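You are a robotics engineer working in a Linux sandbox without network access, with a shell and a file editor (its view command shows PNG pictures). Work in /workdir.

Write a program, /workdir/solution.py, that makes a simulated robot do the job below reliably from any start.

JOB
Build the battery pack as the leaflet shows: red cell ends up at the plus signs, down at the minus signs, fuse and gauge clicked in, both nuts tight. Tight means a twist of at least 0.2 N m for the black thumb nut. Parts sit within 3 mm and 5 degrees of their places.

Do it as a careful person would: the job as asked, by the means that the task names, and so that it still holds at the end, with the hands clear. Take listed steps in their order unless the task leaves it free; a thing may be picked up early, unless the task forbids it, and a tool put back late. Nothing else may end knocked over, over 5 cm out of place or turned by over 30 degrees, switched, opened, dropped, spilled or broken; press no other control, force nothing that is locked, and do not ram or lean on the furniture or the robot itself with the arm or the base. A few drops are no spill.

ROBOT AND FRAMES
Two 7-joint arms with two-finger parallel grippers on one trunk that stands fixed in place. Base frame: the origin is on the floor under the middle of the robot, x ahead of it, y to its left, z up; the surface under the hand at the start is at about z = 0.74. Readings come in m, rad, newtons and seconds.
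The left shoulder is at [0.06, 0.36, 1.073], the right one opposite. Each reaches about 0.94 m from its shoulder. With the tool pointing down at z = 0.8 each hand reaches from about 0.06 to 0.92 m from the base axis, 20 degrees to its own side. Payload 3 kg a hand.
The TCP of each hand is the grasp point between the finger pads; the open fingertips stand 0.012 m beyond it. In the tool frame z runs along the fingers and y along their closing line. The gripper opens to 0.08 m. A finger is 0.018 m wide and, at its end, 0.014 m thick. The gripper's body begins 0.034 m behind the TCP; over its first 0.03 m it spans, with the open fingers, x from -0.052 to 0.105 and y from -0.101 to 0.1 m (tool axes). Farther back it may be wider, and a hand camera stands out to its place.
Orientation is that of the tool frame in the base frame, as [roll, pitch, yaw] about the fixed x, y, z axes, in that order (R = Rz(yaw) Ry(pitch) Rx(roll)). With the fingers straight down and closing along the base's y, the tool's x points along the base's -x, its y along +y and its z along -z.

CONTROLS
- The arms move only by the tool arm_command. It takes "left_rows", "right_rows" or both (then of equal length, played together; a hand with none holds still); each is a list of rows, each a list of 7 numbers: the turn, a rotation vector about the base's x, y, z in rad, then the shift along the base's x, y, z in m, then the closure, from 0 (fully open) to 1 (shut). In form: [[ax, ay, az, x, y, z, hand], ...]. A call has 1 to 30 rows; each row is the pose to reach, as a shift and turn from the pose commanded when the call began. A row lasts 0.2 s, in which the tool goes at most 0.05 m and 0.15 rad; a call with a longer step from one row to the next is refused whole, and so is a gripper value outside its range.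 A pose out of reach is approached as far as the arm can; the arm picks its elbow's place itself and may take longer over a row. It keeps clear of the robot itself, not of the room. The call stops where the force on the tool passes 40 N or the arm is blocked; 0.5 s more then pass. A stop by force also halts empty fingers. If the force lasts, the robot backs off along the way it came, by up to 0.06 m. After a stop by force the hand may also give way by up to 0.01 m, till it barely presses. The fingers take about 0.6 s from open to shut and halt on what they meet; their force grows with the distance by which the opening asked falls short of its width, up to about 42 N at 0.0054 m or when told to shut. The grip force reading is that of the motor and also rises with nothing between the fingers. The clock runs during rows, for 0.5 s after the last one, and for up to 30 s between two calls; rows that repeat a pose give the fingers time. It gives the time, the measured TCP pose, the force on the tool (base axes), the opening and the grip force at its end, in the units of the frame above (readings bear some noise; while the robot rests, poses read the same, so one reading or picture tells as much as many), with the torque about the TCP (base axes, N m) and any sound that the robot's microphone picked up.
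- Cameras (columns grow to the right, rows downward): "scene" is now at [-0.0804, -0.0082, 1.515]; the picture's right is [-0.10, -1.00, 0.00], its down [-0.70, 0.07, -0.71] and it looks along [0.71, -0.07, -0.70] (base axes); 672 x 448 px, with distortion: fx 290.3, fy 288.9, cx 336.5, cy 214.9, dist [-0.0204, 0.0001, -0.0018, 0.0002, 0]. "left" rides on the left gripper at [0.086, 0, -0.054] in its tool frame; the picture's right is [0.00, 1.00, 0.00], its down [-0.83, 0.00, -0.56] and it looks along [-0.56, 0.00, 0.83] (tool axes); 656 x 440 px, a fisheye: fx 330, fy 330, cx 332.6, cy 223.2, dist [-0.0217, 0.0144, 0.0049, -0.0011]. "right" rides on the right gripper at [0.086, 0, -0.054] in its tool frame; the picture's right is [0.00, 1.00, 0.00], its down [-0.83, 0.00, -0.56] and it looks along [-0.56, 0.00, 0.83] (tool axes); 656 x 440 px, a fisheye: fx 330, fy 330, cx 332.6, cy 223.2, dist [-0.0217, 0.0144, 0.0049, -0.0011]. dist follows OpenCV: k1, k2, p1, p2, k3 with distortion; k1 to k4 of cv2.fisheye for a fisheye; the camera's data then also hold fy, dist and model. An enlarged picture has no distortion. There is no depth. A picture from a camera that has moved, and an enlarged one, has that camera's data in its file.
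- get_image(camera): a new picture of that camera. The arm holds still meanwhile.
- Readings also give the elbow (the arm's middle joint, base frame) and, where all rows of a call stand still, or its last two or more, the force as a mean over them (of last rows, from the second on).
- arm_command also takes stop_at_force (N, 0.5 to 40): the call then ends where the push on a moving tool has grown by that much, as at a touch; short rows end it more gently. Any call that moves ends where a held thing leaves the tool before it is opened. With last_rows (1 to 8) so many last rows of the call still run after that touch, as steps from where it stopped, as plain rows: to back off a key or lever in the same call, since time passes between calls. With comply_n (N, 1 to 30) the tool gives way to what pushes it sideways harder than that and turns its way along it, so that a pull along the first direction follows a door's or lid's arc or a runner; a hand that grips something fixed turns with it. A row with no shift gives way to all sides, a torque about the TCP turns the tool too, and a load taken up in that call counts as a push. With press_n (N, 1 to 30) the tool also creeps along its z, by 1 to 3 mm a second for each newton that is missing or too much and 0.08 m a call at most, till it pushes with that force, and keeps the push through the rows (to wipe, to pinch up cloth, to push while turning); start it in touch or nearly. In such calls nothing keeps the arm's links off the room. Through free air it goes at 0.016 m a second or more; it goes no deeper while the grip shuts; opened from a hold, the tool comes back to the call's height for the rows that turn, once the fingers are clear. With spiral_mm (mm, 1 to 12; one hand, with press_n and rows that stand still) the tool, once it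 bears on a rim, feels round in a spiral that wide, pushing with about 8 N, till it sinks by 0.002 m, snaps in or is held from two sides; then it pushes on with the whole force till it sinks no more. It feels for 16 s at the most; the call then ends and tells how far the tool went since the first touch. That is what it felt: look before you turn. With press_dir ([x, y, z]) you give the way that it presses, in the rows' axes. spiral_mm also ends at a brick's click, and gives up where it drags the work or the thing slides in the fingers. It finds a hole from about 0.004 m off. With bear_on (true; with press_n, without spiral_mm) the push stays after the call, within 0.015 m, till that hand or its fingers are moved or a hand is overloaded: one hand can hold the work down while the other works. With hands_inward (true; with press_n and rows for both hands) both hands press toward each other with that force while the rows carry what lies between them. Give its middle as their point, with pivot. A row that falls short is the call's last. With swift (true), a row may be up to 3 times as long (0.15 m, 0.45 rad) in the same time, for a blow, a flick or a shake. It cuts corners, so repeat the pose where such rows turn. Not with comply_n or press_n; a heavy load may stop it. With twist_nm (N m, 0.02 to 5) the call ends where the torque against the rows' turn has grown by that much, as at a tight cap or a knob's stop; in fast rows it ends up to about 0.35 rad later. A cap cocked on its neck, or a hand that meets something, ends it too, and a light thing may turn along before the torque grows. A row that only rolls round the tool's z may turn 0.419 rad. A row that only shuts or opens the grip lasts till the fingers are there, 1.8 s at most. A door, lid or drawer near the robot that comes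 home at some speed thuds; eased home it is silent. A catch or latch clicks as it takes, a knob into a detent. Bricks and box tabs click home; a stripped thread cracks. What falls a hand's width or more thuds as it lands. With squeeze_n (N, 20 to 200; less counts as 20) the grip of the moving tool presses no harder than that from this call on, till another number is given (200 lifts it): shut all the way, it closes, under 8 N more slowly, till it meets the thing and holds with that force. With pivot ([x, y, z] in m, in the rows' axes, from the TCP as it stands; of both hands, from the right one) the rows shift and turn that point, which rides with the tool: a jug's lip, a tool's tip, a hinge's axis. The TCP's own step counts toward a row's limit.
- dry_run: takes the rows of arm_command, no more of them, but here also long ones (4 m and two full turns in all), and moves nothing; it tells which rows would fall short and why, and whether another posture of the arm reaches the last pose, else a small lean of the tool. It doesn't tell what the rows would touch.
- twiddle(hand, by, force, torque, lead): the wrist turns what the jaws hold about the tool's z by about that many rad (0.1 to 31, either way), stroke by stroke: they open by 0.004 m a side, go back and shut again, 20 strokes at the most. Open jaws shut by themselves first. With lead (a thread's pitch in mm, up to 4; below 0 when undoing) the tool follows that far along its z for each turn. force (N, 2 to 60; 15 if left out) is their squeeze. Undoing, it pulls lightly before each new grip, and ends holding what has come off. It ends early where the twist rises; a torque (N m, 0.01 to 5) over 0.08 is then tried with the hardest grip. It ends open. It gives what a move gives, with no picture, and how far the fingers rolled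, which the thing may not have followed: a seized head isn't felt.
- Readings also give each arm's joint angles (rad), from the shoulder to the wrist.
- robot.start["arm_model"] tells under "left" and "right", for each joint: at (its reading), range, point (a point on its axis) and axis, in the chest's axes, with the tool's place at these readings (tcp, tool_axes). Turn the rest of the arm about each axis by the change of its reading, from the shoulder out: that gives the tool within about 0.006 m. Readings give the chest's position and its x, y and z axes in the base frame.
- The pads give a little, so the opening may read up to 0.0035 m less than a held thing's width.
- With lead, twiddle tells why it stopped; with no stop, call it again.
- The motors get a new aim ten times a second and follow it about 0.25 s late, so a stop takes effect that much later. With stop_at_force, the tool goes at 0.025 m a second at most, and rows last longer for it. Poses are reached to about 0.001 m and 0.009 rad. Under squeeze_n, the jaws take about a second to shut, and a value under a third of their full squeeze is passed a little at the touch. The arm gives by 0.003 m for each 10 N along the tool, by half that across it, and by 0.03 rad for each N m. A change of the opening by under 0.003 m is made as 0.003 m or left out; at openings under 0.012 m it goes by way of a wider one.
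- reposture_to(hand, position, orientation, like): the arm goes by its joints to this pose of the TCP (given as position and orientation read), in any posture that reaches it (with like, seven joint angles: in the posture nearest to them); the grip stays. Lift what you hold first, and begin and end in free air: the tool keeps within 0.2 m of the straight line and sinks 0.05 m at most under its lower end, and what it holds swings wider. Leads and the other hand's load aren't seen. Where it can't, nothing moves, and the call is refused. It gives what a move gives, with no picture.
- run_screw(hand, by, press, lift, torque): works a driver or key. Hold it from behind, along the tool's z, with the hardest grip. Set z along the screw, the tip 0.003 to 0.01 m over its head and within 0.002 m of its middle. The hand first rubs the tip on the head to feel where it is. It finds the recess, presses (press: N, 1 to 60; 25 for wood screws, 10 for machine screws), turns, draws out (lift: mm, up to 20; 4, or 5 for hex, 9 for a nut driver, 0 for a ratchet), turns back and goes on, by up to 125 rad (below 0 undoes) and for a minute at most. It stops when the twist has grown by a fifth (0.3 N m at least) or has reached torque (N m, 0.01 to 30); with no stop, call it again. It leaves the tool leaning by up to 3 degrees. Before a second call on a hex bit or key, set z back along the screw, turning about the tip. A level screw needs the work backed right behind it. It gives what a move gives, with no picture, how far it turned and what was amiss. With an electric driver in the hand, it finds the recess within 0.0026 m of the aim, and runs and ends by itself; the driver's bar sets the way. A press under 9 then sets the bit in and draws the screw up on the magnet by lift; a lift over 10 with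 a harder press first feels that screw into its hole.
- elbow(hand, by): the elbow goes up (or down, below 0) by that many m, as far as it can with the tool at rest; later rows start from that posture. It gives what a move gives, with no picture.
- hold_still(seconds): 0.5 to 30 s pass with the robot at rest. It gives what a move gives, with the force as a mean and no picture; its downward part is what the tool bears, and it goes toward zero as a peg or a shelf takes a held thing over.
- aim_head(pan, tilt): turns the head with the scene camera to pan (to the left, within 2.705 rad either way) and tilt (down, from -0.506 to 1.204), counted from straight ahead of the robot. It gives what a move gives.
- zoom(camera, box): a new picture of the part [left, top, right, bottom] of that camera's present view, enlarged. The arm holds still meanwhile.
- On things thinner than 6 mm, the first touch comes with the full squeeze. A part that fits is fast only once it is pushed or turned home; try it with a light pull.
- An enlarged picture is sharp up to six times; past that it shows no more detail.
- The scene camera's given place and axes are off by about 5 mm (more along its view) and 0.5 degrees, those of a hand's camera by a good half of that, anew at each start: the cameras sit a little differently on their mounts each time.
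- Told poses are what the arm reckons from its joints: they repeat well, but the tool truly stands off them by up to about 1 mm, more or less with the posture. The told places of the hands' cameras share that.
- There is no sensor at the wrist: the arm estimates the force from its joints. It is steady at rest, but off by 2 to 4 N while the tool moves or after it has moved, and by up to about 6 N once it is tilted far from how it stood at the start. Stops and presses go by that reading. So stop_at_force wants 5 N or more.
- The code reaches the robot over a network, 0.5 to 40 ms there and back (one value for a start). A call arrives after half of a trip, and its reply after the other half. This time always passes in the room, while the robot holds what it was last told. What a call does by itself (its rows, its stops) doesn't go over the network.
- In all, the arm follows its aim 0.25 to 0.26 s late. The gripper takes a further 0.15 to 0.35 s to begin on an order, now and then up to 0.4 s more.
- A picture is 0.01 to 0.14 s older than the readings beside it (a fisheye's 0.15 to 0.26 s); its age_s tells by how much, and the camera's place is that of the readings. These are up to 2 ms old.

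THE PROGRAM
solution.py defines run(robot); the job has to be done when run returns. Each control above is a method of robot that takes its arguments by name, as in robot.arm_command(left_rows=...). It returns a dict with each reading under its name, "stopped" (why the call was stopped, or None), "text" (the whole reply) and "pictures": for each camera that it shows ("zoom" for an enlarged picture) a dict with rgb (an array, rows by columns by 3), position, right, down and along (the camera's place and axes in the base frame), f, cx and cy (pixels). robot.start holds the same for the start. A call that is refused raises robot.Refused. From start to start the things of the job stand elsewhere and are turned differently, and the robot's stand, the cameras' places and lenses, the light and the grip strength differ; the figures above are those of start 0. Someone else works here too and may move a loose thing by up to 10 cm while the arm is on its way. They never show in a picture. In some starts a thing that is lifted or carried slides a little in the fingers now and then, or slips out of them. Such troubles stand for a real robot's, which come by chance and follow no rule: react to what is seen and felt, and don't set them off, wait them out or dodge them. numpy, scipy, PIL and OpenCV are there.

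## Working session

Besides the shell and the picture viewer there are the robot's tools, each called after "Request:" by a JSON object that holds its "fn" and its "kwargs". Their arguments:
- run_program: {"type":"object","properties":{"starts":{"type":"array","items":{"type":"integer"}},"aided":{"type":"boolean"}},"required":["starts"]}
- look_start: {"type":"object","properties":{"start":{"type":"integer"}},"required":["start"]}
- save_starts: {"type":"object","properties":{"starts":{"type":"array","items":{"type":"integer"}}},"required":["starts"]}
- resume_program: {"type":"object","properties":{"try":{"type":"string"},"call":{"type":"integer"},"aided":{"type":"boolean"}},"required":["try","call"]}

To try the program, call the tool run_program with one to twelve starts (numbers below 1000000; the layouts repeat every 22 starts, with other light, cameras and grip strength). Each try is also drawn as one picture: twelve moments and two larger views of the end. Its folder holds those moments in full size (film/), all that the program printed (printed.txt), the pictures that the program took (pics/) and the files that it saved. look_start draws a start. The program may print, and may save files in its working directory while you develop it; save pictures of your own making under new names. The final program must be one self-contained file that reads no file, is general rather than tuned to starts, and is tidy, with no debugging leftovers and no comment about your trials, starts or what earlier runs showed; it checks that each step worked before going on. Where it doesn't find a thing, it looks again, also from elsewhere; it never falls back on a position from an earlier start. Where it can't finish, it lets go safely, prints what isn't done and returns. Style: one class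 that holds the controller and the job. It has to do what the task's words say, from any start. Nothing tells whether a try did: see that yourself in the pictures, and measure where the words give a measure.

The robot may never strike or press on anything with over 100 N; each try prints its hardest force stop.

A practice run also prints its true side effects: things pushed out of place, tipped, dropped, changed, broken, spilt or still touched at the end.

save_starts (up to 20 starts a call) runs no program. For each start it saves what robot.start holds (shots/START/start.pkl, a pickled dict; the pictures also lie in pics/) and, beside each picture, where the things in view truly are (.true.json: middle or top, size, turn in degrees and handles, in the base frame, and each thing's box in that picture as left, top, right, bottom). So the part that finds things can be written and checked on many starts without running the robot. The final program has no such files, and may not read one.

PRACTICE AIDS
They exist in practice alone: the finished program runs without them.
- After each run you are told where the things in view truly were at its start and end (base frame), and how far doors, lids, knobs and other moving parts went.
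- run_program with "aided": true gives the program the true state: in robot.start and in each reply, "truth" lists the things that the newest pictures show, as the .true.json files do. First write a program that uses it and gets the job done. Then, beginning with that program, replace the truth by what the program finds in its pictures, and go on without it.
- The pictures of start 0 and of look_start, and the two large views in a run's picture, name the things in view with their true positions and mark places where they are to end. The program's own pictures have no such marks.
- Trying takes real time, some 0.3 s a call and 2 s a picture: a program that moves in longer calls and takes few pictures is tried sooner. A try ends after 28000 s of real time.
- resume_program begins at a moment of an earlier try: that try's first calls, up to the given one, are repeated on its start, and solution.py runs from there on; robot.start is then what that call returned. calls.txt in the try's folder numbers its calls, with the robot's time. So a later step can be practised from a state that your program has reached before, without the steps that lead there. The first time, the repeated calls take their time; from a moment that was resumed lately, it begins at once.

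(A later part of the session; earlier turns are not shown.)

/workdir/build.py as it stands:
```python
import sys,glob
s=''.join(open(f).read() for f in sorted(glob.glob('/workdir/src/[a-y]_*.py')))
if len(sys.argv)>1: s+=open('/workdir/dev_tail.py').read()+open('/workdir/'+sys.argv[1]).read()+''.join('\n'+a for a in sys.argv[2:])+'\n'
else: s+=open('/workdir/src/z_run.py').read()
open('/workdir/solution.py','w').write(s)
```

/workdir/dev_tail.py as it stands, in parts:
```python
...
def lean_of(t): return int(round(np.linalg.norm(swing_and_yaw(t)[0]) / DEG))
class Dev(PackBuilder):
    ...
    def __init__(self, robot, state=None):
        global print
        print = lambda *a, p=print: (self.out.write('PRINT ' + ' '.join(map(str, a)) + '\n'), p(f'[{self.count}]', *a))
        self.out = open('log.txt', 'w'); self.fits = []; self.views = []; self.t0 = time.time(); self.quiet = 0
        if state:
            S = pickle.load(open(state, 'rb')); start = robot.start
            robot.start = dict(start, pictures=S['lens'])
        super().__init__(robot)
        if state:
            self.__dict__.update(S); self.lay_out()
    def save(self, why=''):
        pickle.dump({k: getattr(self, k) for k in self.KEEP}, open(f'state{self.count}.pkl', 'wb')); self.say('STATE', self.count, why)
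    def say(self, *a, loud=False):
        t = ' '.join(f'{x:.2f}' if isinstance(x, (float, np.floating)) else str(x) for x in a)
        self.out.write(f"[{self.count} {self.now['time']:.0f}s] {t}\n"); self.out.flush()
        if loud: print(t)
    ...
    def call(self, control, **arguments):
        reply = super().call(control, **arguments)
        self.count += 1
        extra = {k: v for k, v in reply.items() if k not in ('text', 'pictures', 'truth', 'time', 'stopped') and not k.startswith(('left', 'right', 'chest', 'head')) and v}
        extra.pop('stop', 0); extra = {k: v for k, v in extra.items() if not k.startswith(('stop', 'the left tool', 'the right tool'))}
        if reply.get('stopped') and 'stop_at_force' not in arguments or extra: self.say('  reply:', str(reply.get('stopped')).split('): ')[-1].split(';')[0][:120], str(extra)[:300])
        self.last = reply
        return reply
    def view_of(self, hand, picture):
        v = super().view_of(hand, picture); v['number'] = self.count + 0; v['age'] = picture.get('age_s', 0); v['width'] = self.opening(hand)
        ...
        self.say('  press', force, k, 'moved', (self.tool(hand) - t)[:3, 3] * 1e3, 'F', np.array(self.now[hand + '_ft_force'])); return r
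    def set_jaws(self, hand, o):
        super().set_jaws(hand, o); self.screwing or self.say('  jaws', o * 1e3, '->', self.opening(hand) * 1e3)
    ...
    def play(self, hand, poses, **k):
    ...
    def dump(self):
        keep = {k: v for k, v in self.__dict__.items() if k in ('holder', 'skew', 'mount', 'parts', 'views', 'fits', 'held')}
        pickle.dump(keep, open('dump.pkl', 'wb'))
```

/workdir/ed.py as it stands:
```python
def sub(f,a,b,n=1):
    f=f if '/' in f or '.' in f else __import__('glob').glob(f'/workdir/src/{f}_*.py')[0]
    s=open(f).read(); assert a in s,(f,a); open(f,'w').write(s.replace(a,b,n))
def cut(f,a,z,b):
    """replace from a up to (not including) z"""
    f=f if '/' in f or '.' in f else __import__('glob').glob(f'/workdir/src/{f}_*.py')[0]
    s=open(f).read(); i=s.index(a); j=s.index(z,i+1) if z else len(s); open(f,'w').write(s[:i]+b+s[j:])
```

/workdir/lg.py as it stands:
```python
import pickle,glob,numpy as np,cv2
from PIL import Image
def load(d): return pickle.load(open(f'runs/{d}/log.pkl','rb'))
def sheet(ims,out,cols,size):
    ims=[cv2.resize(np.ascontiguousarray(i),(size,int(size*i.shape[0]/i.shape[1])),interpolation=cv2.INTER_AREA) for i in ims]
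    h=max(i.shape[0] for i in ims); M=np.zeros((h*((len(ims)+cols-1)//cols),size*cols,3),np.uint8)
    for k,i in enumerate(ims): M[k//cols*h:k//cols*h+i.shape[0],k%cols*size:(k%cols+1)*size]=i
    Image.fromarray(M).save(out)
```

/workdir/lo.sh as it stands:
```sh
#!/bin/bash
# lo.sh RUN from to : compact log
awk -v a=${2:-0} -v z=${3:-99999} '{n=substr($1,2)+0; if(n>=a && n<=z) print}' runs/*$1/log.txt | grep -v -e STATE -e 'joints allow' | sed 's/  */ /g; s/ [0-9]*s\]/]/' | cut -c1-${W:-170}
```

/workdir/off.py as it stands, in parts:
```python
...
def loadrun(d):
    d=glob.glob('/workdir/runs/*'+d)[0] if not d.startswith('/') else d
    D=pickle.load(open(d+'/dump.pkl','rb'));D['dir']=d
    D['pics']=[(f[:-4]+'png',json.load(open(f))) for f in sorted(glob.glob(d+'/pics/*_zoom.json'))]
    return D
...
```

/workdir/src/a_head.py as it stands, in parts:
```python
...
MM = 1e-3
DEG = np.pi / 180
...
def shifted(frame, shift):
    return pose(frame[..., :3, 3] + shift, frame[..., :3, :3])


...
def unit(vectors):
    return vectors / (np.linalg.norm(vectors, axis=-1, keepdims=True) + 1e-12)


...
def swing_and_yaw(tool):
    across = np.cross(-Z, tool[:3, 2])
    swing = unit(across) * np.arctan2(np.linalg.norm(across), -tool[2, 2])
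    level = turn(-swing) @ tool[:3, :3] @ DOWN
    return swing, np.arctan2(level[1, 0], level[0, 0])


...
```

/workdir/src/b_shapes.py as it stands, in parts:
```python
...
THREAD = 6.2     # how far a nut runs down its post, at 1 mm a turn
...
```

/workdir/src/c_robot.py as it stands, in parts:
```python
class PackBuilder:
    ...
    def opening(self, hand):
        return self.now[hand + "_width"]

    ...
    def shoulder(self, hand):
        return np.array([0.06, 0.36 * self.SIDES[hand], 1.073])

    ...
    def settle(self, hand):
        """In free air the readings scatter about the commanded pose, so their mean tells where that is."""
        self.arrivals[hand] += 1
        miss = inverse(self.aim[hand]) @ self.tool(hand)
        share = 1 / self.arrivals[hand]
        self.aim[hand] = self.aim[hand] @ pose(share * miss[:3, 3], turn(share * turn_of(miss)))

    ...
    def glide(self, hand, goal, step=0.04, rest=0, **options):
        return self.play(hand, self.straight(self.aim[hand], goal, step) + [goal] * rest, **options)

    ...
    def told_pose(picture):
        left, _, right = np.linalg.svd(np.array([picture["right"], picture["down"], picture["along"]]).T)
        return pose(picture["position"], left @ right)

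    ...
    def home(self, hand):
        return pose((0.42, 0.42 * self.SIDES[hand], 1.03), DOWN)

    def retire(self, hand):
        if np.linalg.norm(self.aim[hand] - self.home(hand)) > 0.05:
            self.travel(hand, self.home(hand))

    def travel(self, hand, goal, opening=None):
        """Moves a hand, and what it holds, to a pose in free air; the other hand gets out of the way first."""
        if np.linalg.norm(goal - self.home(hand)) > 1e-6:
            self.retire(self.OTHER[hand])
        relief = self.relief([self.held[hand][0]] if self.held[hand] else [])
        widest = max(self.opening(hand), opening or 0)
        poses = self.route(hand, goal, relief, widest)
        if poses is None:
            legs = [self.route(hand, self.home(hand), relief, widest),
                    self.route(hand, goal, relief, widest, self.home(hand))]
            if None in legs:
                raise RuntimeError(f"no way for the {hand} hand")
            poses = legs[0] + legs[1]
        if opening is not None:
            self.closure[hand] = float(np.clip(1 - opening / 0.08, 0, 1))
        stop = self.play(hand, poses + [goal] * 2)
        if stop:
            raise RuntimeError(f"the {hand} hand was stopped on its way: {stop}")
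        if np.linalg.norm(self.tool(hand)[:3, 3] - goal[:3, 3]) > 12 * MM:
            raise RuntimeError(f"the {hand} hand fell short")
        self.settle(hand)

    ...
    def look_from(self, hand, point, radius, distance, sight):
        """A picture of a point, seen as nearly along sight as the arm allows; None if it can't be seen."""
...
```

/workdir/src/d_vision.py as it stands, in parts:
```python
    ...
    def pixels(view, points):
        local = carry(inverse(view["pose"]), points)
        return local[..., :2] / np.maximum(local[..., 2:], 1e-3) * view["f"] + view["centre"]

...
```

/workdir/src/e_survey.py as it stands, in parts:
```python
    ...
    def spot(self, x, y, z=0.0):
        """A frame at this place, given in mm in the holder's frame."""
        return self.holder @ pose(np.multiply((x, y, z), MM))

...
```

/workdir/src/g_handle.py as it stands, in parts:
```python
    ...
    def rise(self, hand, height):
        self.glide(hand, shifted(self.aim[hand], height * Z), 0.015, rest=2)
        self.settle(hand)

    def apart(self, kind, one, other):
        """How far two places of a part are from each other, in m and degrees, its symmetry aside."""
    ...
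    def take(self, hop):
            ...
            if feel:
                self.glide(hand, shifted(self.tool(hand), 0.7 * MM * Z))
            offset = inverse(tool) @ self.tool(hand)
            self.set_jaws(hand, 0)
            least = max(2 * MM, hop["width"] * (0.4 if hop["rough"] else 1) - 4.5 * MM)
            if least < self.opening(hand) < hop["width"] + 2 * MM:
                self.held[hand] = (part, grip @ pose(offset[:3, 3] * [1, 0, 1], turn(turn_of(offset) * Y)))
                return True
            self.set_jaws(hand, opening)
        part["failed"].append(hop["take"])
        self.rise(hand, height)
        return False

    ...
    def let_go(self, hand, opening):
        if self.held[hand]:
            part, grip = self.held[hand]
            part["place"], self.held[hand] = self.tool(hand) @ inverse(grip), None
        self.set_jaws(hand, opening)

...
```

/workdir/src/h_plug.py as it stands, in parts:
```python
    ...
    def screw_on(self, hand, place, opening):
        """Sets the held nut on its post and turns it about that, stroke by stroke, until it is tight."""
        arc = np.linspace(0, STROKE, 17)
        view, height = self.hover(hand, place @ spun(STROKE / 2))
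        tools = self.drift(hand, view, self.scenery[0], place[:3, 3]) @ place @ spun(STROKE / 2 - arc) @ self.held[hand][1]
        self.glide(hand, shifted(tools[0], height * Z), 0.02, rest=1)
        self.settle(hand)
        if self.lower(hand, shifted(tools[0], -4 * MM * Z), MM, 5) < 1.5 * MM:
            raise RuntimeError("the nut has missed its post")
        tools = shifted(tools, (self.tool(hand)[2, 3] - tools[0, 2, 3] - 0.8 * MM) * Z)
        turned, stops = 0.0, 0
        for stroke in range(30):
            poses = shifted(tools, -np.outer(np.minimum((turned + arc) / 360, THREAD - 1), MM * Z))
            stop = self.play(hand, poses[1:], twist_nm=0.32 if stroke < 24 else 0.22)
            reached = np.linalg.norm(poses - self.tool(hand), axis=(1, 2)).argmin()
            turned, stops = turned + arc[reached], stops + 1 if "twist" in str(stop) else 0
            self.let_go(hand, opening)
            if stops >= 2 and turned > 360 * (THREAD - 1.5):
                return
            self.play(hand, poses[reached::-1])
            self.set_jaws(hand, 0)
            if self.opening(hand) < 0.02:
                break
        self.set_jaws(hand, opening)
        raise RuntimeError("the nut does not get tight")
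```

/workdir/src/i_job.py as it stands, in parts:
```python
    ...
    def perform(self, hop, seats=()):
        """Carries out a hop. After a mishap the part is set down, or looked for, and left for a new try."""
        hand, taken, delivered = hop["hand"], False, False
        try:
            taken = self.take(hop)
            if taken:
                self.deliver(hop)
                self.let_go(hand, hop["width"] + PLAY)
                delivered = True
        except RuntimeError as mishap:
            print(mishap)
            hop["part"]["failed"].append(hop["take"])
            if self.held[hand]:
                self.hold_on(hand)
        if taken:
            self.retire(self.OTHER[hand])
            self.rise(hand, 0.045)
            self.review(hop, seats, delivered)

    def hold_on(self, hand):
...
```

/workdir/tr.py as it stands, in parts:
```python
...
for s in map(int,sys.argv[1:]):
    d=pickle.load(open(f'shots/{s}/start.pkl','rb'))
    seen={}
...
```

```bash
cd /workdir; W=500 ./lo.sh 029_start8; cat runs/029_start8/printed.txt
```

```text
[412] HOP nut right goal cost 0.01 lean 0 0 from [278.9 -46.8 -0. ] tilt 0.1 yaw 91.3 real 1
[414] fit nut v 414 0.66 moved [0.1 1.3 0. ] [ 0. -0. 0.5]
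[416] lower short 0.96 xy [0.3 0.2] F [0.2 1. 0.4]
[417] lower short 0.86 xy [ 0.6 -0.2] F [1.8 0.6 1.6]
[418] jaws 0.00 -> 24.90
[420] grip nut v 420 best 0.62 n 15 moved [ 0.8 -0.1 -0.6] [-0.2 -0.5 0.1]
[420] fit holder v 420 0.53 moved [ 0.5 0.9 -0.2] [-0. 0.1 0.1]
[422] lower STOP short 3.69 xy [ 0. -0.2] F [0.6 0.6 0.3]
[491] reply: the torque grew by the amount asked {}
[495] reply: the torque grew by the amount asked {}
[499] reply: the torque grew by the amount asked {}
[503] reply: the torque grew by the amount asked {}
[507] reply: the torque grew by the amount asked {}
[511] reply: the torque grew by the amount asked {}
[515] reply: the torque grew by the amount asked {}
[519] reply: the torque grew by the amount asked {}
[523] reply: the torque grew by the amount asked {}
[527] reply: the torque grew by the amount asked {}
[531] reply: the torque grew by the amount asked {}
[535] reply: the torque grew by the amount asked {}
[539] reply: the torque grew by the amount asked {}
[543] strokes 0.14(5,1) 0.14(2,-0) 0.04(4,-0) 0.02(4,0) 0.13(4,-1) 0.14(2,-0) 0.00(3,1) 0.05(3,0) 0.11(3,1) 0.06(4,1) 0.06(2,3) 0.15(3,2) 0.02(3,2) -0.03(4,2) 0.15(4,-0) 0.13(2,1) 0.11(4,-1) 0.04(2,-0)!106 0.01(0,1)!6 -0.07(1,-1)!0 -0.04(1,-0)!0 0.01(2,1)!36 -0.02(1,-0)!7 -0.03(2,-1)!7 -0.05(2,-0)!7 -0.03(2,-0)!7 -0.04(1,0)!6 0.03(2,-1)!7 -0.06(3,1)!7 0.05(2,0)!8
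PRINT the nut does not get tight
[545] locate v 545 0.39 [ 64.5 3.7 115.4] tilt 2.7 yaw 49.5 off 3.01
[549] locate v 547 549 0.26 [ 61.3 -1.1 111.4] tilt 13.2 yaw 42.7 off 4.86
[549] FORGET nut [ 61.9 1.6 115.8] tilt 0.0 yaw 29.8
PRINT FORGET nut [ 61.9 1.6 115.8] tilt 0.0 yaw 29.8
[555] study nut [202.3 209.3 -7.8] tilt 7.8 yaw 102.5 0.23
[559] study nut [118.4 207.3 -9. ] tilt 11.3 yaw 100.7 0.18
[567] study nut [277.9 273.8 -5.2] tilt 3.1 yaw 102.6 0.00
[571] study nut [263.2 256.4 -13.2] tilt 3.0 yaw 90.5 0.04
[575] study nut [227.3 94.2 -0.3] tilt 2.8 yaw 99.8 0.00
[583] study nut [ 28.5 204.1 -5.8] tilt 8.0 yaw 97.1 0.24
[587] study nut [205.6 210.2 -11.3] tilt 9.1 yaw 108.8 0.18
[591] study nut [226.6 210.4 -4.8] tilt 6.2 yaw 95.2 0.17
[601] study nut [ 38.3 202.7 -6.9] tilt 8.7 yaw 96.6 0.18
[605] study nut [ 30.1 206.2 -5.8] tilt 2.2 yaw 92.2 0.18
[614] study nut [-169.1 -128.8 -5.7] tilt 4.3 yaw 114.9 0.13
[618] study nut [-168.3 -66. -4.2] tilt 5.5 yaw 92.1 0.10
[627] study nut [216.4 211. -6.1] tilt 4.5 yaw 107.0 0.20
[631] study nut [257.2 256. -9.4] tilt 6.6 yaw 112.6 0.24
[640] study nut [-328.4 -122.6 0.5] tilt 1.0 yaw 115.4 0.01
[644] study nut [-277.5 -56.9 0.4] tilt 2.8 yaw 90.9 0.03
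[650] study nut [-95.3 200.6 -4.2] tilt 3.9 yaw 114.5 0.24
[656] study nut [-335.1 -127.8 0.8] tilt 18.9 yaw 95.8 0.17
[660] study nut [-180.6 -125.7 -4.4] tilt 2.2 yaw 105.4 0.02
[678] study nut [-325.6 -137.1 -2.3] tilt 4.7 yaw 90.6 0.08
[682] study nut [-334. -67. -0.4] tilt 15.3 yaw 112.7 0.14
[691] study nut [221.8 209.7 -4.4] tilt 11.1 yaw 112.2 0.19
[698] study nut [-220.7 -68.7 -2.8] tilt 1.1 yaw 83.8 0.03
[705] study nut [ 41.6 208.8 -9.3] tilt 0.9 yaw 88.3 0.17
[719] study nut [177.7 211.1 -6.9] tilt 0.8 yaw 107.2 0.13
[723] study nut [175.7 206.4 -8.8] tilt 14.2 yaw 110.9 0.20
[724] reply: the arm was blocked (forearm on something outside) {'hardest press of base, trunk or arm so far': '37 N'}
[724] real 615.42
PRINT real 615.42
[543] the nut does not get tight
[549] FORGET nut [ 61.9   1.6 115.8] tilt 0.0 yaw 29.8
Traceback (most recent call last):
  File "solution.py", line 1675, in run
    b.build(b.steps()[8:])
    ~~~~~~~^^^^^^^^^^^^^^^
  File "solution.py", line 1552, in build
    self.perform(hop, seats)
    ~~~~~~~~~~~~^^^^^^^^^^^^
  File "solution.py", line 1623, in perform
    r = super().perform(hop, *a)
  File "solution.py", line 1531, in perform
    self.review(hop, seats, delivered)
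    ~~~~~~~~~~~^^^^^^^^^^^^^^^^^^^^^^^
  File "solution.py", line 1506, in review
    self.forget(part)
    ~~~~~~~~~~~^^^^^^
  File "solution.py", line 1610, in forget
    self.say('FORGET', part['kind'], self.loc(part['place']), loud=True); super().forget(part)
                                                                          ~~~~~~~~~~~~~~^^^^^^
  File "solution.py", line 1158, in forget
    self.seek(self.middle(part["kind"], part["place"]) * [1, 1, 0] + MAT_TOP * Z)
    ~~~~~~~~~^^^^^^^^^^^^^^^^^^^^^^^^^^^^^^^^^^^^^^^^^^^^^^^^^^^^^^^^^^^^^^^^^^^^
  File "solution.py", line 1038, in seek
    self.scan([view for view in [self.look(point, 0.15, 0.28, sight)] if view])
                                 ~~~~~~~~~^^^^^^^^^^^^^^^^^^^^^^^^^^
  File "solution.py", line 973, in look
    view = None if self.held[hand] else self.look_from(hand, point, radius, distance, sight)
                                        ~~~~~~~~~~~~~~^^^^^^^^^^^^^^^^^^^^^^^^^^^^^^^^^^^^^^
  File "solution.py", line 640, in look_from
    self.travel(hand, tools[cost.argmin()], 0.08)
    ~~~~~~~~~~~^^^^^^^^^^^^^^^^^^^^^^^^^^^^^^^^^^
  File "solution.py", line 615, in travel
    raise RuntimeError(f"the {hand} hand was stopped on its way: {stop}")
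RuntimeError: the right hand was stopped on its way: stopped in row 15 (right hand): the arm was blocked (forearm on something outside); the commanded pose is now the measured one
[724] real 615.42
```

```bash
cd /workdir; export OMP_NUM_THREADS=1; ls runs/029_start8/film | tail -5; python - <<'E'
exec(open('off.py').read())
D=loadrun('029_start8')
for v in D['views'][-4:]: print(v['number'],v['hand'],v['tool'][:3,3],swing_and_yaw(v['tool'])[0]/DEG,swing_and_yaw(v['tool'])[1]/DEG)
S=pickle.load(open('runs/029_start8/state724.pkl','rb'));t=S['aim']['right'];print(t[:3,3],swing_and_yaw(t)[0]/DEG,swing_and_yaw(t)[1]/DEG)
E
```

```text
07_1036s.png
08_1094s.png
09_1154s.png
10_1215s.png
11_1256s.png
717 right [ 0.86 -0.26  0.86] [ 11.06 -11.31   0.  ] 45.097146831016815
719 right [ 0.86 -0.22  0.86] [ -8.05 -13.81   0.  ] -30.1190087009763
721 right [ 0.86 -0.28  0.86] [ 11.05 -11.47   0.  ] 44.859738031751725
723 right [ 0.87 -0.25  0.87] [-4.07 -7.04  0.  ] -29.88671755116636
[ 0.53 -0.37  0.93] [-0.58 -1.16  0.  ] 63.57497602941673
```

View /workdir/runs/029_start8/film.png

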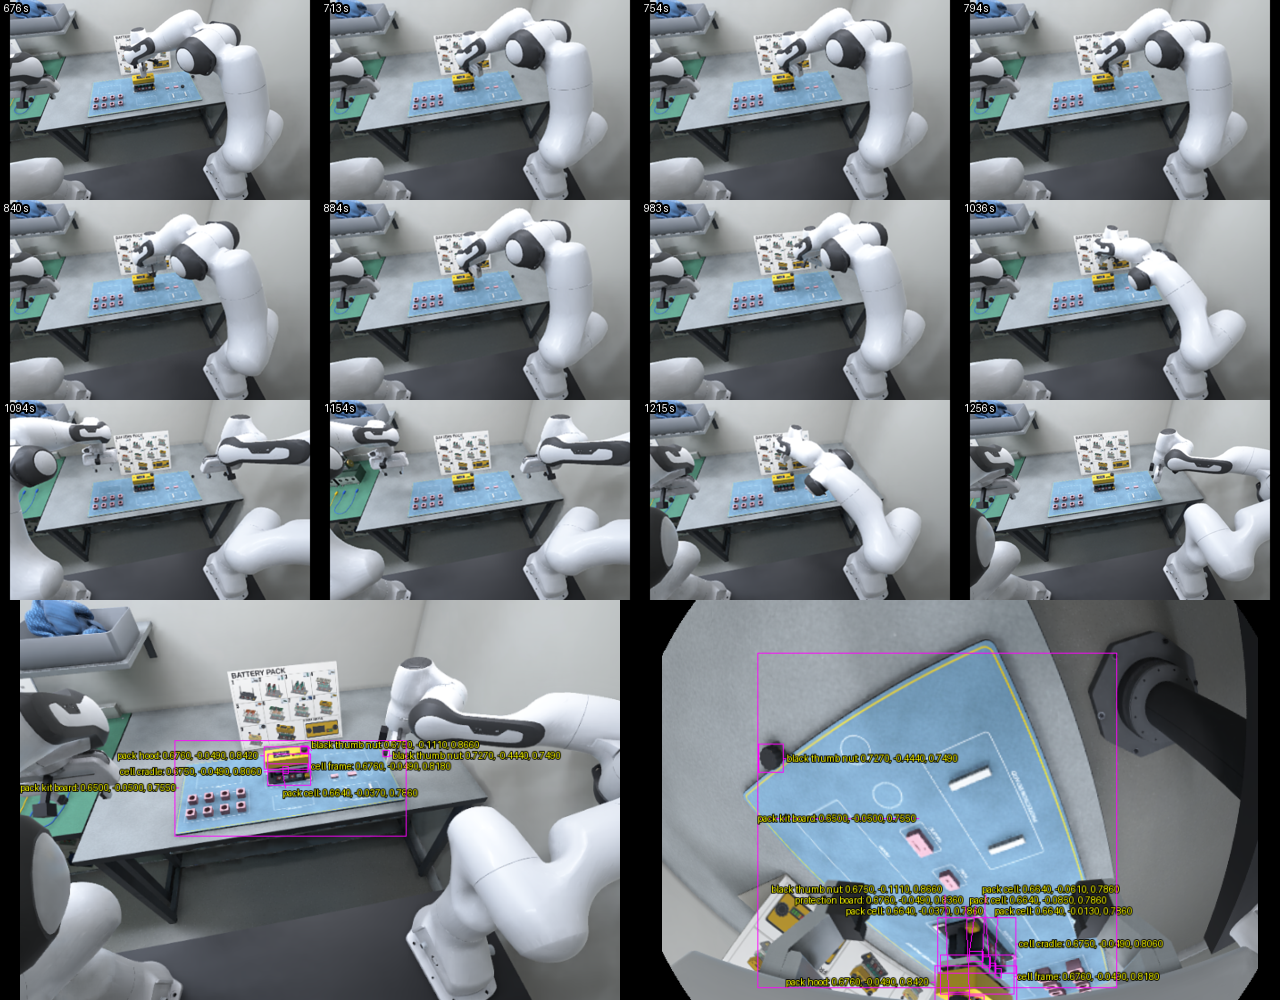

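```bash
cd /workdir; export OMP_NUM_THREADS=1; cat > /tmp/e.py <<'E'
import sys; sys.path.insert(0,'/workdir')
from ed import *
cut('h','        turned, stops = 0.0, 0','        self.set_jaws(hand, opening)\n        raise','''        turned, twists = 0.0, [0.3, 0.42, 0.42, 0.24]
        for stroke in range(32):
            poses = shifted(tools, -np.outer(np.minimum((turned + arc) / 360, THREAD - 1), MM * Z))
            tight = "torque" in str(self.play(hand, poses[1:], twist_nm=twists[0]))
            reached = np.linalg.norm(poses - self.tool(hand), axis=(1, 2)).argmin()
            turned += arc[reached]
            self.let_go(hand, opening)
            if turned > 360 * (THREAD - 1.5) and (tight or twists[0] > 0.4 or stroke == 24 and twists[1:]):
                del twists[0]
            if not twists:
                return
            self.play(hand, poses[reached::-1])
            self.set_jaws(hand, 0)
            if self.opening(hand) < 0.02:
                break
''')
sub('c','''    def retire(self, hand):''','''    def sag(self, hand):
        """By how much the elbow is lower than it could be, as it has swung round the line from shoulder to wrist."""
        tool, upper = self.tool(hand), self.now[hand + "_elbow"] - self.shoulder(hand)
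        line = unit(tool[:3, 3] - 0.207 * tool[:3, 2] - self.shoulder(hand))
        across = upper - line * (upper @ line)
        return np.linalg.norm(across) * np.linalg.norm(line[:2]) - across[2]

    def retire(self, hand):''')
sub('dev_tail.py','''    def set_jaws(''','''    def swivel(self, hand):
        tool, upper = self.tool(hand), self.now[hand + "_elbow"] - self.shoulder(hand)
        line = unit(tool[:3, 3] - 0.207 * tool[:3, 2] - self.shoulder(hand)); n = unit(np.cross(Z, line))
        return int(np.degrees(np.arctan2(upper @ n, upper @ np.cross(line, n))) * self.SIDES[hand])
    def set_jaws(''')
E
python /tmp/e.py
cat > t9.py <<'E'
def run(robot):
    b=Dev(robot,'/workdir/runs/023_start8/state412.pkl')
    b.snap=lambda *a:None
    rng=np.random.default_rng(0)
    try:
        for hand in ('right',):
          out=[]
          for k in range(30):
            p=b.spot(rng.uniform(-50,420),rng.uniform(-170,150))[:3,3]
            y0=swing_and_yaw(b.aim[hand])[1]
            b.look_from(hand,p,.1,rng.choice([.2,.28]),(.3,rng.choice([0,.55,-.55]),-1))
            s=b.swivel(hand);t=f"{s}({b.sag(hand)*1e3:.0f};y{swing_and_yaw(b.aim[hand])[1]/DEG:.0f} l{lean_of(b.aim[hand])})"
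            if abs(s)>30:
                r=b.call('elbow',hand=hand,by=float(b.sag(hand)+.01)); t+=f"->{b.swivel(hand)} d{np.linalg.norm((b.tool(hand)-b.aim[hand])[:3,3])*1e3:.1f}"
            out.append(t)
          b.say(' '.join(out))
    except Exception: traceback.print_exc()
    b.say(b.last['text'][-300:])
E
python build.py t9.py
```

```text
(no output)
```

Request:
{"fn": "resume_program", "kwargs": {"try": "023_start8", "call": 412}}

```text
start 8: the program ran to its end; ended at 773 s after 30 calls; force stops 0; side effects: none; picture: runs/030_start8/film.png
truly, at the start (base frame, m): pack cell middle [0.488, 0.271, 0.78], turned 107.0 degrees; pack cell middle [0.55, 0.231, 0.78], turned -90.0 degrees; pack cell middle [0.55, 0.177, 0.78], turned -90.0 degrees; pack cell middle [0.566, 0.097, 0.78], turned 4.0 degrees; pack cell middle [0.612, 0.285, 0.78], turned -90.0 degrees; pack cell middle [0.612, 0.231, 0.78], turned -90.0 degrees; pack cell middle [0.637, 0.164, 0.78], turned 173.0 degrees; pack cell middle [0.612, 0.123, 0.78], turned -90.0 degrees; cell frame middle [0.708, 0.204, 0.758], turned -90.0 degrees; link plate middle [0.585, 0.033, 0.753], turned -42.0 degrees; link plate middle [0.756, 0.071, 0.753], turned -91.0 degrees; protection board middle [0.532, -0.405, 0.758], turned 68.0 degrees; pack hood middle [0.728, -0.285, 0.764], turned -90.0 degrees; pack fuse middle [0.65, -0.25, 0.751], turned 49.0 degrees; gauge module middle [0.702, -0.393, 0.754], turned 70.0 degrees; black thumb nut middle [0.627, -0.329, 0.756], turned 28.0 degrees
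truly, at the end (base frame, m): pack cell middle [0.664, -0.014, 0.786], turned 92.0 degrees; pack cell middle [0.664, -0.038, 0.786], turned -105.0 degrees; pack cell middle [0.664, -0.086, 0.786], turned -60.0 degrees; pack cell middle [0.664, -0.062, 0.786], turned 159.0 degrees; cell frame middle [0.676, -0.05, 0.818], turned 90.0 degrees; protection board middle [0.676, -0.05, 0.836], turned -90.0 degrees; pack hood middle [0.676, -0.049, 0.842], turned -90.0 degrees; gauge module middle [0.665, -0.084, 0.842], turned -90.0 degrees; black thumb nut middle [0.627, -0.329, 0.756], turned 28.0 degrees; black thumb nut middle [0.727, -0.444, 0.749], turned -111.0 degrees; cell cradle middle [0.676, -0.05, 0.806], turned -90.0 degrees; pack kit board middle [0.65, -0.05, 0.755], turned -90.0 degrees
```

```bash
cd /workdir; W=1500 ./lo.sh 030_start8 | cut -c1-1200; cat runs/030_start8/printed.txt
```

```text
[442] -9(4;y-0 l8) -25(7;y-60 l8) -4(1;y60 l8) -16(6;y0 l8) 6(2;y-60 l8) -5(1;y60 l0) -5(1;y45 l8) -3(0;y60 l8) -15(10;y-60 l8) -6(2;y60 l8) -5(1;y-0 l8) -10(4;y0 l8) -23(13;y-60 l8) -11(3;y-30 l16) -1(0;y60 l8) -1(0;y60 l8) -18(5;y-60 l0) -8(1;y-0 l0) 0(0;y60 l8) -1(0;y0 l8) 0(0;y0 l8) 0(0;y-60 l8) 12(3;y60 l8) -7(1;y-60 l8) 11(3;y60 l8) -9(3;y-60 l8) -5(1;y-60 l8) -7(2;y-60 l8) -8(2;y-60 l8) -3(1;y-60 l8)
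[442] 0.105, 0.382, 1.049]
right_elbow: [0.1913, -0.351, 1.3721]
chest position: [-0.0, -0.0001, 1.073]
chest axes: [[1.0, -0.0001, 0.0], [0.0001, 1.0, 0.0], [0.0, 0.0, 1.0]]
head pan, tilt: [-0.185, 0.85]
stops so far: 1, the hardest at 41 N
```

```bash
cd /workdir; export OMP_NUM_THREADS=1; cat > t9.py <<'E'
def run(robot):
    b=Dev(robot,'/workdir/runs/023_start8/state412.pkl')
    b.snap=lambda *a:None
    rng=np.random.default_rng(0)
    try:
        for hand in ('right',):
          out=[]
          for k in range(36):
            p=b.spot(rng.uniform(0,280),rng.uniform(190,270))[:3,3] if k%3<2 else b.spot(rng.uniform(0,300),rng.uniform(-50,100))[:3,3]
            b.look_from(hand,p,.1,.2,(.45,[.55,-.55,0][k%3],-1))
            s=b.swivel(hand);t=f"{s}({b.sag(hand)*1e3:.0f};y{swing_and_yaw(b.aim[hand])[1]/DEG:.0f} l{lean_of(b.aim[hand])})"
            if abs(s)>35:
                r=b.call('elbow',hand=hand,by=float(b.sag(hand)+.01)); t+=f"->{b.swivel(hand)} d{np.linalg.norm((b.tool(hand)-b.aim[hand])[:3,3])*1e3:.1f}"
            out.append(t)
          b.say(' '.join(out))
    except Exception: traceback.print_exc();b.say(' '.join(out))
E
python build.py t9.py
```

```text
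(no output)
```

Request:
{"fn": "resume_program", "kwargs": {"try": "023_start8", "call": 412}}

```text
start 8: the program ran to its end; ended at 765 s after 38 calls; force stops 0; side effects: none; picture: runs/031_start8/film.png
truly, at the start (base frame, m): pack cell middle [0.488, 0.271, 0.78], turned 107.0 degrees; pack cell middle [0.55, 0.231, 0.78], turned -90.0 degrees; pack cell middle [0.55, 0.177, 0.78], turned -90.0 degrees; pack cell middle [0.566, 0.097, 0.78], turned 4.0 degrees; pack cell middle [0.612, 0.285, 0.78], turned -90.0 degrees; pack cell middle [0.612, 0.231, 0.78], turned -90.0 degrees; pack cell middle [0.637, 0.164, 0.78], turned 173.0 degrees; pack cell middle [0.612, 0.123, 0.78], turned -90.0 degrees; cell frame middle [0.708, 0.204, 0.758], turned -90.0 degrees; link plate middle [0.585, 0.033, 0.753], turned -42.0 degrees; link plate middle [0.756, 0.071, 0.753], turned -91.0 degrees; protection board middle [0.532, -0.405, 0.758], turned 68.0 degrees; pack hood middle [0.728, -0.285, 0.764], turned -90.0 degrees; pack fuse middle [0.65, -0.25, 0.751], turned 49.0 degrees; gauge module middle [0.702, -0.393, 0.754], turned 70.0 degrees; black thumb nut middle [0.627, -0.329, 0.756], turned 28.0 degrees
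truly, at the end (base frame, m): pack cell middle [0.664, -0.014, 0.786], turned 92.0 degrees; pack cell middle [0.664, -0.038, 0.786], turned -105.0 degrees; pack cell middle [0.664, -0.086, 0.786], turned -60.0 degrees; pack cell middle [0.664, -0.062, 0.786], turned 159.0 degrees; cell frame middle [0.676, -0.05, 0.818], turned 90.0 degrees; protection board middle [0.676, -0.05, 0.836], turned -90.0 degrees; pack hood middle [0.676, -0.049, 0.842], turned -90.0 degrees; gauge module middle [0.665, -0.084, 0.842], turned -90.0 degrees; black thumb nut middle [0.627, -0.329, 0.756], turned 28.0 degrees; black thumb nut middle [0.727, -0.444, 0.749], turned -111.0 degrees; cell cradle middle [0.676, -0.05, 0.806], turned -90.0 degrees; battery pack leaflet middle [0.958, -0.09, 0.873], turned -89.0 degrees; pack kit board middle [0.65, -0.05, 0.755], turned -90.0 degrees
```

```bash
cd /workdir; W=1500 ./lo.sh 031_start8 | cut -c1-1400; cat runs/031_start8/printed.txt
```

```text
[450] -9(2;y45 l16) -29(9;y-15 l16) -17(8;y0 l0) -17(6;y15 l24) -27(11;y0 l24) -12(6;y0 l0) -14(3;y45 l8) -37(21;y-45 l16)->-17 d0.5 -3(0;y0 l0) 3(0;y30 l16) -6(0;y-0 l16) -3(0;y0 l0) 3(0;y30 l16) -6(1;y-0 l24) -4(1;y-0 l0) 0(0;y30 l16) -24(7;y-15 l32) -7(2;y-0 l0) -5(1;y15 l32) -23(9;y-30 l16) -9(3;y0 l0) -6(1;y30 l16) -19(5;y0 l24) -11(3;y-0 l8) -13(3;y15 l32) -23(6;y-30 l8) -9(3;y-0 l0) -6(1;y45 l16) -33(19;y-15 l32) -11(5;y15 l0) -12(2;y45 l16) -38(11;y-15 l24)->-31 d0.2 -11(3;y-0 l8) -21(7;y-0 l32) -26(9;y-30 l16) -13(5;y0 l0)
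```

```bash
cd /workdir; export OMP_NUM_THREADS=1; cat > t9.py <<'E'
def run(robot):
    b=Dev(robot,'/workdir/runs/023_start8/state412.pkl')
    D=pickle.load(open('/workdir/runs/029_start8/dump.pkl','rb'));out=[]
    try:
        for v in D['views'][2:]:
            hand=v['hand']
            b.travel(hand,v['tool'],.08); q=b.now['right_joint angles']
            if hand=='right': out.append(f"{v['number']}:{b.swivel(hand)}(y{swing_and_yaw(b.aim[hand])[1]/DEG:.0f} q{q[0]:.1f},{q[1]:.1f},{q[2]:.1f},{q[4]:.1f})")
    except Exception: traceback.print_exc()
    b.say(' '.join(out))
E
python build.py t9.py
```

```text
(no output)
```

Request:
{"fn": "resume_program", "kwargs": {"try": "023_start8", "call": 412}}

```text
start 8: the program ran to its end; ended at 974 s after 96 calls; force stops 0; side effects: none; picture: runs/032_start8/film.png
truly, at the start (base frame, m): pack cell middle [0.488, 0.271, 0.78], turned 107.0 degrees; pack cell middle [0.55, 0.231, 0.78], turned -90.0 degrees; pack cell middle [0.55, 0.177, 0.78], turned -90.0 degrees; pack cell middle [0.566, 0.097, 0.78], turned 4.0 degrees; pack cell middle [0.612, 0.285, 0.78], turned -90.0 degrees; pack cell middle [0.612, 0.231, 0.78], turned -90.0 degrees; pack cell middle [0.637, 0.164, 0.78], turned 173.0 degrees; pack cell middle [0.612, 0.123, 0.78], turned -90.0 degrees; cell frame middle [0.708, 0.204, 0.758], turned -90.0 degrees; link plate middle [0.585, 0.033, 0.753], turned -42.0 degrees; link plate middle [0.756, 0.071, 0.753], turned -91.0 degrees; protection board middle [0.532, -0.405, 0.758], turned 68.0 degrees; pack hood middle [0.728, -0.285, 0.764], turned -90.0 degrees; pack fuse middle [0.65, -0.25, 0.751], turned 49.0 degrees; gauge module middle [0.702, -0.393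, 0.754], turned 70.0 degrees; black thumb nut middle [0.627, -0.329, 0.756], turned 28.0 degrees
truly, at the end (base frame, m): pack cell middle [0.664, -0.014, 0.786], turned 92.0 degrees; pack cell middle [0.664, -0.038, 0.786], turned -105.0 degrees; pack cell middle [0.664, -0.086, 0.786], turned -60.0 degrees; pack cell middle [0.664, -0.062, 0.786], turned 159.0 degrees; cell frame middle [0.676, -0.05, 0.818], turned 90.0 degrees; protection board middle [0.676, -0.05, 0.836], turned -90.0 degrees; pack hood middle [0.676, -0.049, 0.842], turned -90.0 degrees; gauge module middle [0.665, -0.084, 0.842], turned -90.0 degrees; black thumb nut middle [0.627, -0.329, 0.756], turned 28.0 degrees; black thumb nut middle [0.727, -0.444, 0.749], turned -111.0 degrees; battery pack leaflet middle [0.958, -0.09, 0.873], turned -89.0 degrees; cell cradle middle [0.676, -0.05, 0.806], turned -90.0 degrees; pack kit board middle [0.65, -0.05, 0.755], turned -90.0 degrees
```

```bash
cd /workdir; W=2500 ./lo.sh 032_start8; cat runs/032_start8/printed.txt
```

```text
[508] 545:1(y121 q0.4,0.5,0.0,-0.0) 547:-3(y45 q0.5,0.3,-0.2,0.2) 549:-10(y-45 q0.8,0.4,-0.4,0.1) 551:-7(y-0 q0.6,0.5,-0.2,0.2) 553:-5(y45 q0.1,1.0,-0.0,0.3) 555:-26(y-30 q0.5,1.1,-0.5,0.3) 557:-5(y45 q0.2,1.0,-0.0,0.3) 559:-28(y-30 q0.5,1.1,-0.5,0.3) 561:-2(y60 q0.4,0.3,-0.1,0.2) 563:-14(y-60 q0.9,0.5,-0.5,0.1) 565:0(y45 q-0.1,1.2,0.1,0.3) 567:-15(y-0 q0.2,1.0,-0.2,0.4) 569:-6(y30 q0.0,1.1,-0.0,0.2) 571:-14(y0 q0.2,1.1,-0.2,0.2) 573:-2(y45 q0.1,0.6,-0.0,0.2) 575:-19(y-45 q0.6,0.7,-0.5,0.3) 577:-8(y-0 q0.4,0.7,-0.2,0.2) 579:-15(y-75 q0.3,0.9,-0.3,0.7) 581:-9(y45 q0.3,1.1,-0.1,0.3) 583:-37(y-30 q0.7,1.2,-0.6,0.3) 585:-10(y45 q0.1,1.1,-0.1,0.2) 587:-24(y-30 q0.3,1.2,-0.4,0.3) 589:-12(y30 q0.1,1.1,-0.1,0.3) 591:-26(y-15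 q0.4,1.0,-0.4,0.4) 599:-27(y45 q0.5,1.1,-0.4,0.6) 601:-52(y-30 q0.8,1.3,-0.8,0.5) 603:-31(y45 q0.5,1.2,-0.4,0.6) 605:-42(y-0 q0.7,1.2,-0.6,0.5) 607:-16(y0 q1.0,0.4,-0.7,0.4) 621:-30(y0 q0.6,0.8,-0.8,0.5) 623:-30(y75 q0.5,1.0,-0.7,0.1) 625:-25(y45 q0.3,1.0,-0.4,0.6) 627:-46(y-30 q0.7,1.2,-0.8,0.6) 629:-24(y45 q0.3,1.0,-0.4,0.6) 631:-47(y-30 q0.7,1.2,-0.8,0.7) 633:-17(y0 q0.9,0.4,-0.9,0.3) 663:-36(y0 q0.3,0.9,-0.9,0.5) 665:-33(y75 q0.4,0.9,-0.7,0.2) 667:-27(y15 q0.8,0.5,-1.1,0.2) 685:-22(y75 q1.1,0.5,-0.9,0.5) 687:-33(y75 q0.7,0.8,-0.8,0.6) 689:-42(y45 q0.4,1.2,-0.7,0.8) 691:-56(y-30 q0.5,1.3,-0.9,0.8) 703:-42(y45 q0.6,1.2,-0.6,0.8) 705:-65(y-30 q0.9,1.4,-1.0,0.7) 707:12(y75 q1.6,-0.2,-1.3,-0.3) 713:32(y75 q2.0,-0.6,-2.0,-0.7) 715:42(y75 q2.4,-0.9,-2.2,-0.8) 717:52(y45 q2.7,-1.2,-2.3,-0.8) 719:55(y-30 q2.9,-1.2,-2.2,-1.2) 721:72(y45 q2.6,-1.4,-2.0,-1.1) 723:77(y-30 q2.9,-1.5,-1.9,-1.4)
```

```bash
cd /workdir; export OMP_NUM_THREADS=1; cat > /tmp/e.py <<'E'
import sys; sys.path.insert(0,'/workdir')
from ed import *
cut('c','    def sag(','    def travel(','''    def swivel(self, hand):
        """How far the elbow has swung from its highest place, round the line from shoulder to wrist."""
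        tool, upper = self.tool(hand), self.now[hand + "_elbow"] - self.shoulder(hand)
        line = unit(tool[:3, 3] - 0.207 * tool[:3, 2] - self.shoulder(hand))
        level = unit(np.cross(Z, line))
        return abs(np.arctan2(upper @ level, upper @ np.cross(line, level)))

    def wound(self, hand):
        """How far the upper arm has rolled; left to grow, this turns the shoulder over and the elbow out."""
        return abs(self.now[hand + "_joint angles"][2])

    def retire(self, hand):
        """Takes a hand out of the way, and unwinds its arm there."""
        if np.linalg.norm(self.aim[hand] - self.home(hand)) > 0.05:
            self.travel(hand, self.home(hand))
        if self.wound(hand) > 0.7:
            self.call("reposture_to", hand=hand, position=list(self.now[hand + "_position"]),
                      orientation=list(self.now[hand + "_orientation"]), like=[0, -0.5, 0, 2.7, 0, 1, 0])
            self.aim[hand], self.arrivals[hand] = self.tool(hand), 1

''')
sub('c','''            self.retire(self.OTHER[hand])
''','''            self.retire(self.OTHER[hand])
            if self.wound(hand) > 1.15:
                self.retire(hand)
''')
sub('c','''        self.settle(hand)

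    def viewpoints''','''        if self.swivel(hand) > 28 * DEG:
            self.call("elbow", hand=hand, by=0.1)
            self.aim[hand], self.arrivals[hand] = self.tool(hand), 1
            self.glide(hand, goal, rest=2)
        self.settle(hand)

    def viewpoints''')
cut('dev_tail.py','    def swivel(','    def set_jaws(','')
sub('dev_tail.py','''        self.last = reply
''','''        self.last = reply
        if control in ('elbow', 'reposture_to'): h = arguments['hand']; self.say('  ' + control, h, self.swivel(h) / DEG, np.array(self.now[h + '_joint angles']), 'tool moved', np.linalg.norm((self.tool(h) - self.aim[h])[:3, 3]) * 1e3)
''')
sub('t9.py','{b.swivel(hand)}','{b.swivel(hand)/DEG:.0f}')
E
python /tmp/e.py; python build.py t9.py
```

```text
(no output)
```

Request:
{"fn": "resume_program", "kwargs": {"try": "023_start8", "call": 412}}

```text
start 8: the program ran to its end; ended at 994 s after 108 calls; force stops 0; side effects: none; picture: runs/033_start8/film.png
truly, at the start (base frame, m): pack cell middle [0.488, 0.271, 0.78], turned 107.0 degrees; pack cell middle [0.55, 0.231, 0.78], turned -90.0 degrees; pack cell middle [0.55, 0.177, 0.78], turned -90.0 degrees; pack cell middle [0.566, 0.097, 0.78], turned 4.0 degrees; pack cell middle [0.612, 0.285, 0.78], turned -90.0 degrees; pack cell middle [0.612, 0.231, 0.78], turned -90.0 degrees; pack cell middle [0.637, 0.164, 0.78], turned 173.0 degrees; pack cell middle [0.612, 0.123, 0.78], turned -90.0 degrees; cell frame middle [0.708, 0.204, 0.758], turned -90.0 degrees; link plate middle [0.585, 0.033, 0.753], turned -42.0 degrees; link plate middle [0.756, 0.071, 0.753], turned -91.0 degrees; protection board middle [0.532, -0.405, 0.758], turned 68.0 degrees; pack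 hood middle [0.728, -0.285, 0.764], turned -90.0 degrees; pack fuse middle [0.65, -0.25, 0.751], turned 49.0 degrees; gauge module middle [0.702, -0.393, 0.754], turned 70.0 degrees; black thumb nut middle [0.627, -0.329, 0.756], turned 28.0 degrees
truly, at the end (base frame, m): pack cell middle [0.664, -0.014, 0.786], turned 92.0 degrees; pack cell middle [0.664, -0.038, 0.786], turned -105.0 degrees; pack cell middle [0.664, -0.086, 0.786], turned -60.0 degrees; pack cell middle [0.664, -0.062, 0.786], turned 159.0 degrees; cell frame middle [0.676, -0.05, 0.818], turned 90.0 degrees; protection board middle [0.676, -0.05, 0.836], turned -90.0 degrees; pack hood middle [0.676, -0.049, 0.842], turned -90.0 degrees; gauge module middle [0.665, -0.084, 0.842], turned -90.0 degrees; black thumb nut middle [0.627, -0.329, 0.756], turned 28.0 degrees; black thumb nut middle [0.727, -0.444, 0.749], turned -111.0 degrees; battery pack leaflet middle [0.958, -0.09, 0.873], turned -89.0 degrees; cell cradle middle [0.676, -0.05, 0.806], turned -90.0 degrees; pack kit board middle [0.65, -0.05, 0.755], turned -90.0 degrees
```

```bash
cd /workdir; W=2500 ./lo.sh 033_start8 | cut -c1-2000; cat runs/033_start8/printed.txt
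```

```text
[433] elbow right 1.84 [ 0.5 1.1 -0.1 0.9 -0.4 0.9 1.2] tool moved 0.90
[493] elbow right 16.14 [ 0.3 1.2 -0.3 0.8 0.2 1.1 0.6] tool moved 0.55
[497] elbow left 19.89 [-2.1 -0.6 2.6 1.6 0.4 1. 1.4] tool moved 0.64
[500] elbow left 15.27 [-2.8 0.6 2.7 2.7 -0.3 1. 0.1] tool moved 0.66
[502] reposture_to left 3.24 [-0.1 -0.5 -0.1 2.7 -0.1 1. -0.1] tool moved 0.36
[509] elbow right 3.99 [ 0.5 1.1 -0.2 0.9 -0.3 0.9 1.1] tool moved 0.63
[520] 545:1(y121 q0.4,0.5,0.0,-0.0) 547:4(y45 q0.5,0.3,-0.2,0.2) 549:11(y-45 q0.8,0.4,-0.4,0.1) 551:7(y-0 q0.6,0.5,-0.2,0.2) 553:4(y45 q0.1,1.0,-0.0,0.3) 555:28(y-30 q0.5,1.1,-0.5,0.3) 557:6(y45 q0.2,1.0,-0.1,0.3) 559:28(y-30 q0.5,1.1,-0.5,0.3) 561:3(y60 q0.4,0.3,-0.1,0.2) 563:15(y-60 q0.9,0.5,-0.5,0.1) 565:1(y45 q-0.1,1.2,0.1,0.3) 567:16(y-0 q0.2,1.0,-0.2,0.4) 569:7(y30 q0.0,1.1,-0.1,0.2) 571:16(y0 q0.2,1.1,-0.2,0.2) 573:3(y45 q0.1,0.6,-0.0,0.2) 575:18(y-45 q0.5,0.7,-0.4,0.2) 577:8(y-0 q0.4,0.7,-0.2,0.2) 579:15(y-75 q0.3,0.9,-0.3,0.7) 581:10(y45 q0.4,1.1,-0.1,0.3) 583:2(y-30 q0.5,1.1,-0.1,-0.4) 585:22(y45 q-0.1,1.1,0.4,-0.3) 587:5(y-30 q0.1,1.1,0.1,-0.2) 589:20(y30 q-0.2,1.1,0.3,-0.2) 591:4(y-15 q0.1,1.0,-0.0,-0.3) 599:12(y45 q0.2,1.1,0.2,-0.1) 601:15(y-30 q0.6,1.1,-0.3,-0.1) 603:11(y45 q0.2,1.1,0.2,-0.1) 605:3(y-0 q0.4,1.1,-0.1,-0.1) 607:0(y0 q0.3,0.3,0.0,0.1) 621:4(y0 q0.1,0.6,-0.1,0.1) 623:1(y75 q0.2,0.9,-0.0,-0.4) 625:8(y45 q-0.0,1.0,0.2,0.0) 627:14(y-30 q0.4,1.0,-0.3,0.1) 629:7(y45 q-0.0,1.0,0.2,0.1) 631:15(y-30 q0.4,1.0,-0.3,0.1) 633:3(y0 q0.2,0.2,-0.2,0.1) 663:13(y0 q0.0,0.7,-0.3,0.1) 665:7(y75 q0.1,0.8,-0.2,-0.3) 667:6(y15 q0.1,0.3,-0.4,-0.1) 685:3(y75 q0.4,0.3,-0.2,0.1) 687:8(y75 q0.4,0.7,-0.2,0.1) 689:15(y45 q0.2,1.1,-0.2,0.3) 691:16(y-30 q0.3,1.2,-0.3,0.2) 703:11(y45 q0.3,1.1,-0.1,0.3) 705:4(y-30 q0.5,1.1,-0.2,-0.3) 707:1(y75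 q0.1,-0.1,0.3,0.0) 713:2(y75 q-0.2,0.2,0.1,-0.1) 715:5(y75 q-0.1,0.6,0.1,-0.1) 717:5(y45 q0.0,1.0,0.1,0.1) 719:17(y-30 q0.4,1.0,-0.3,0.1) 721:7(y45 q-0.0,1.0,0.2,0.1) 723:13(y-30 q0.3,1.1,-0.2,0.1)
```

```bash
cd /workdir; export OMP_NUM_THREADS=1; python - <<'E'
exec(open('off.py').read())
ims=[]
for s in (4,7,8,10):
    S=pickle.load(open(f'shots/{s}/start.pkl','rb'));p=S['pictures']['scene'];im=p['rgb'].copy()
    v=dict(pose=b.told_pose(p),f=p['f'],centre=np.array([p['cx'],p['cy']]))
    for y in (-.6,-.7,-.8,-.9):
        for z,c in((0,(255,0,0)),(.74,(0,255,0))):
            u=b.pixels(v,np.array([[x,y,z] for x in (0.5,1.2)])).astype(int);cv2.line(im,tuple(u[0]),tuple(u[1]),c,1)
    cv2.putText(im,str(s),(5,30),0,1,(255,255,0),2);ims.append(im)
Image.fromarray(np.vstack([np.hstack(ims[:2]),np.hstack(ims[2:])])).save('v/a.png')
E
```

```text
(no output)
```

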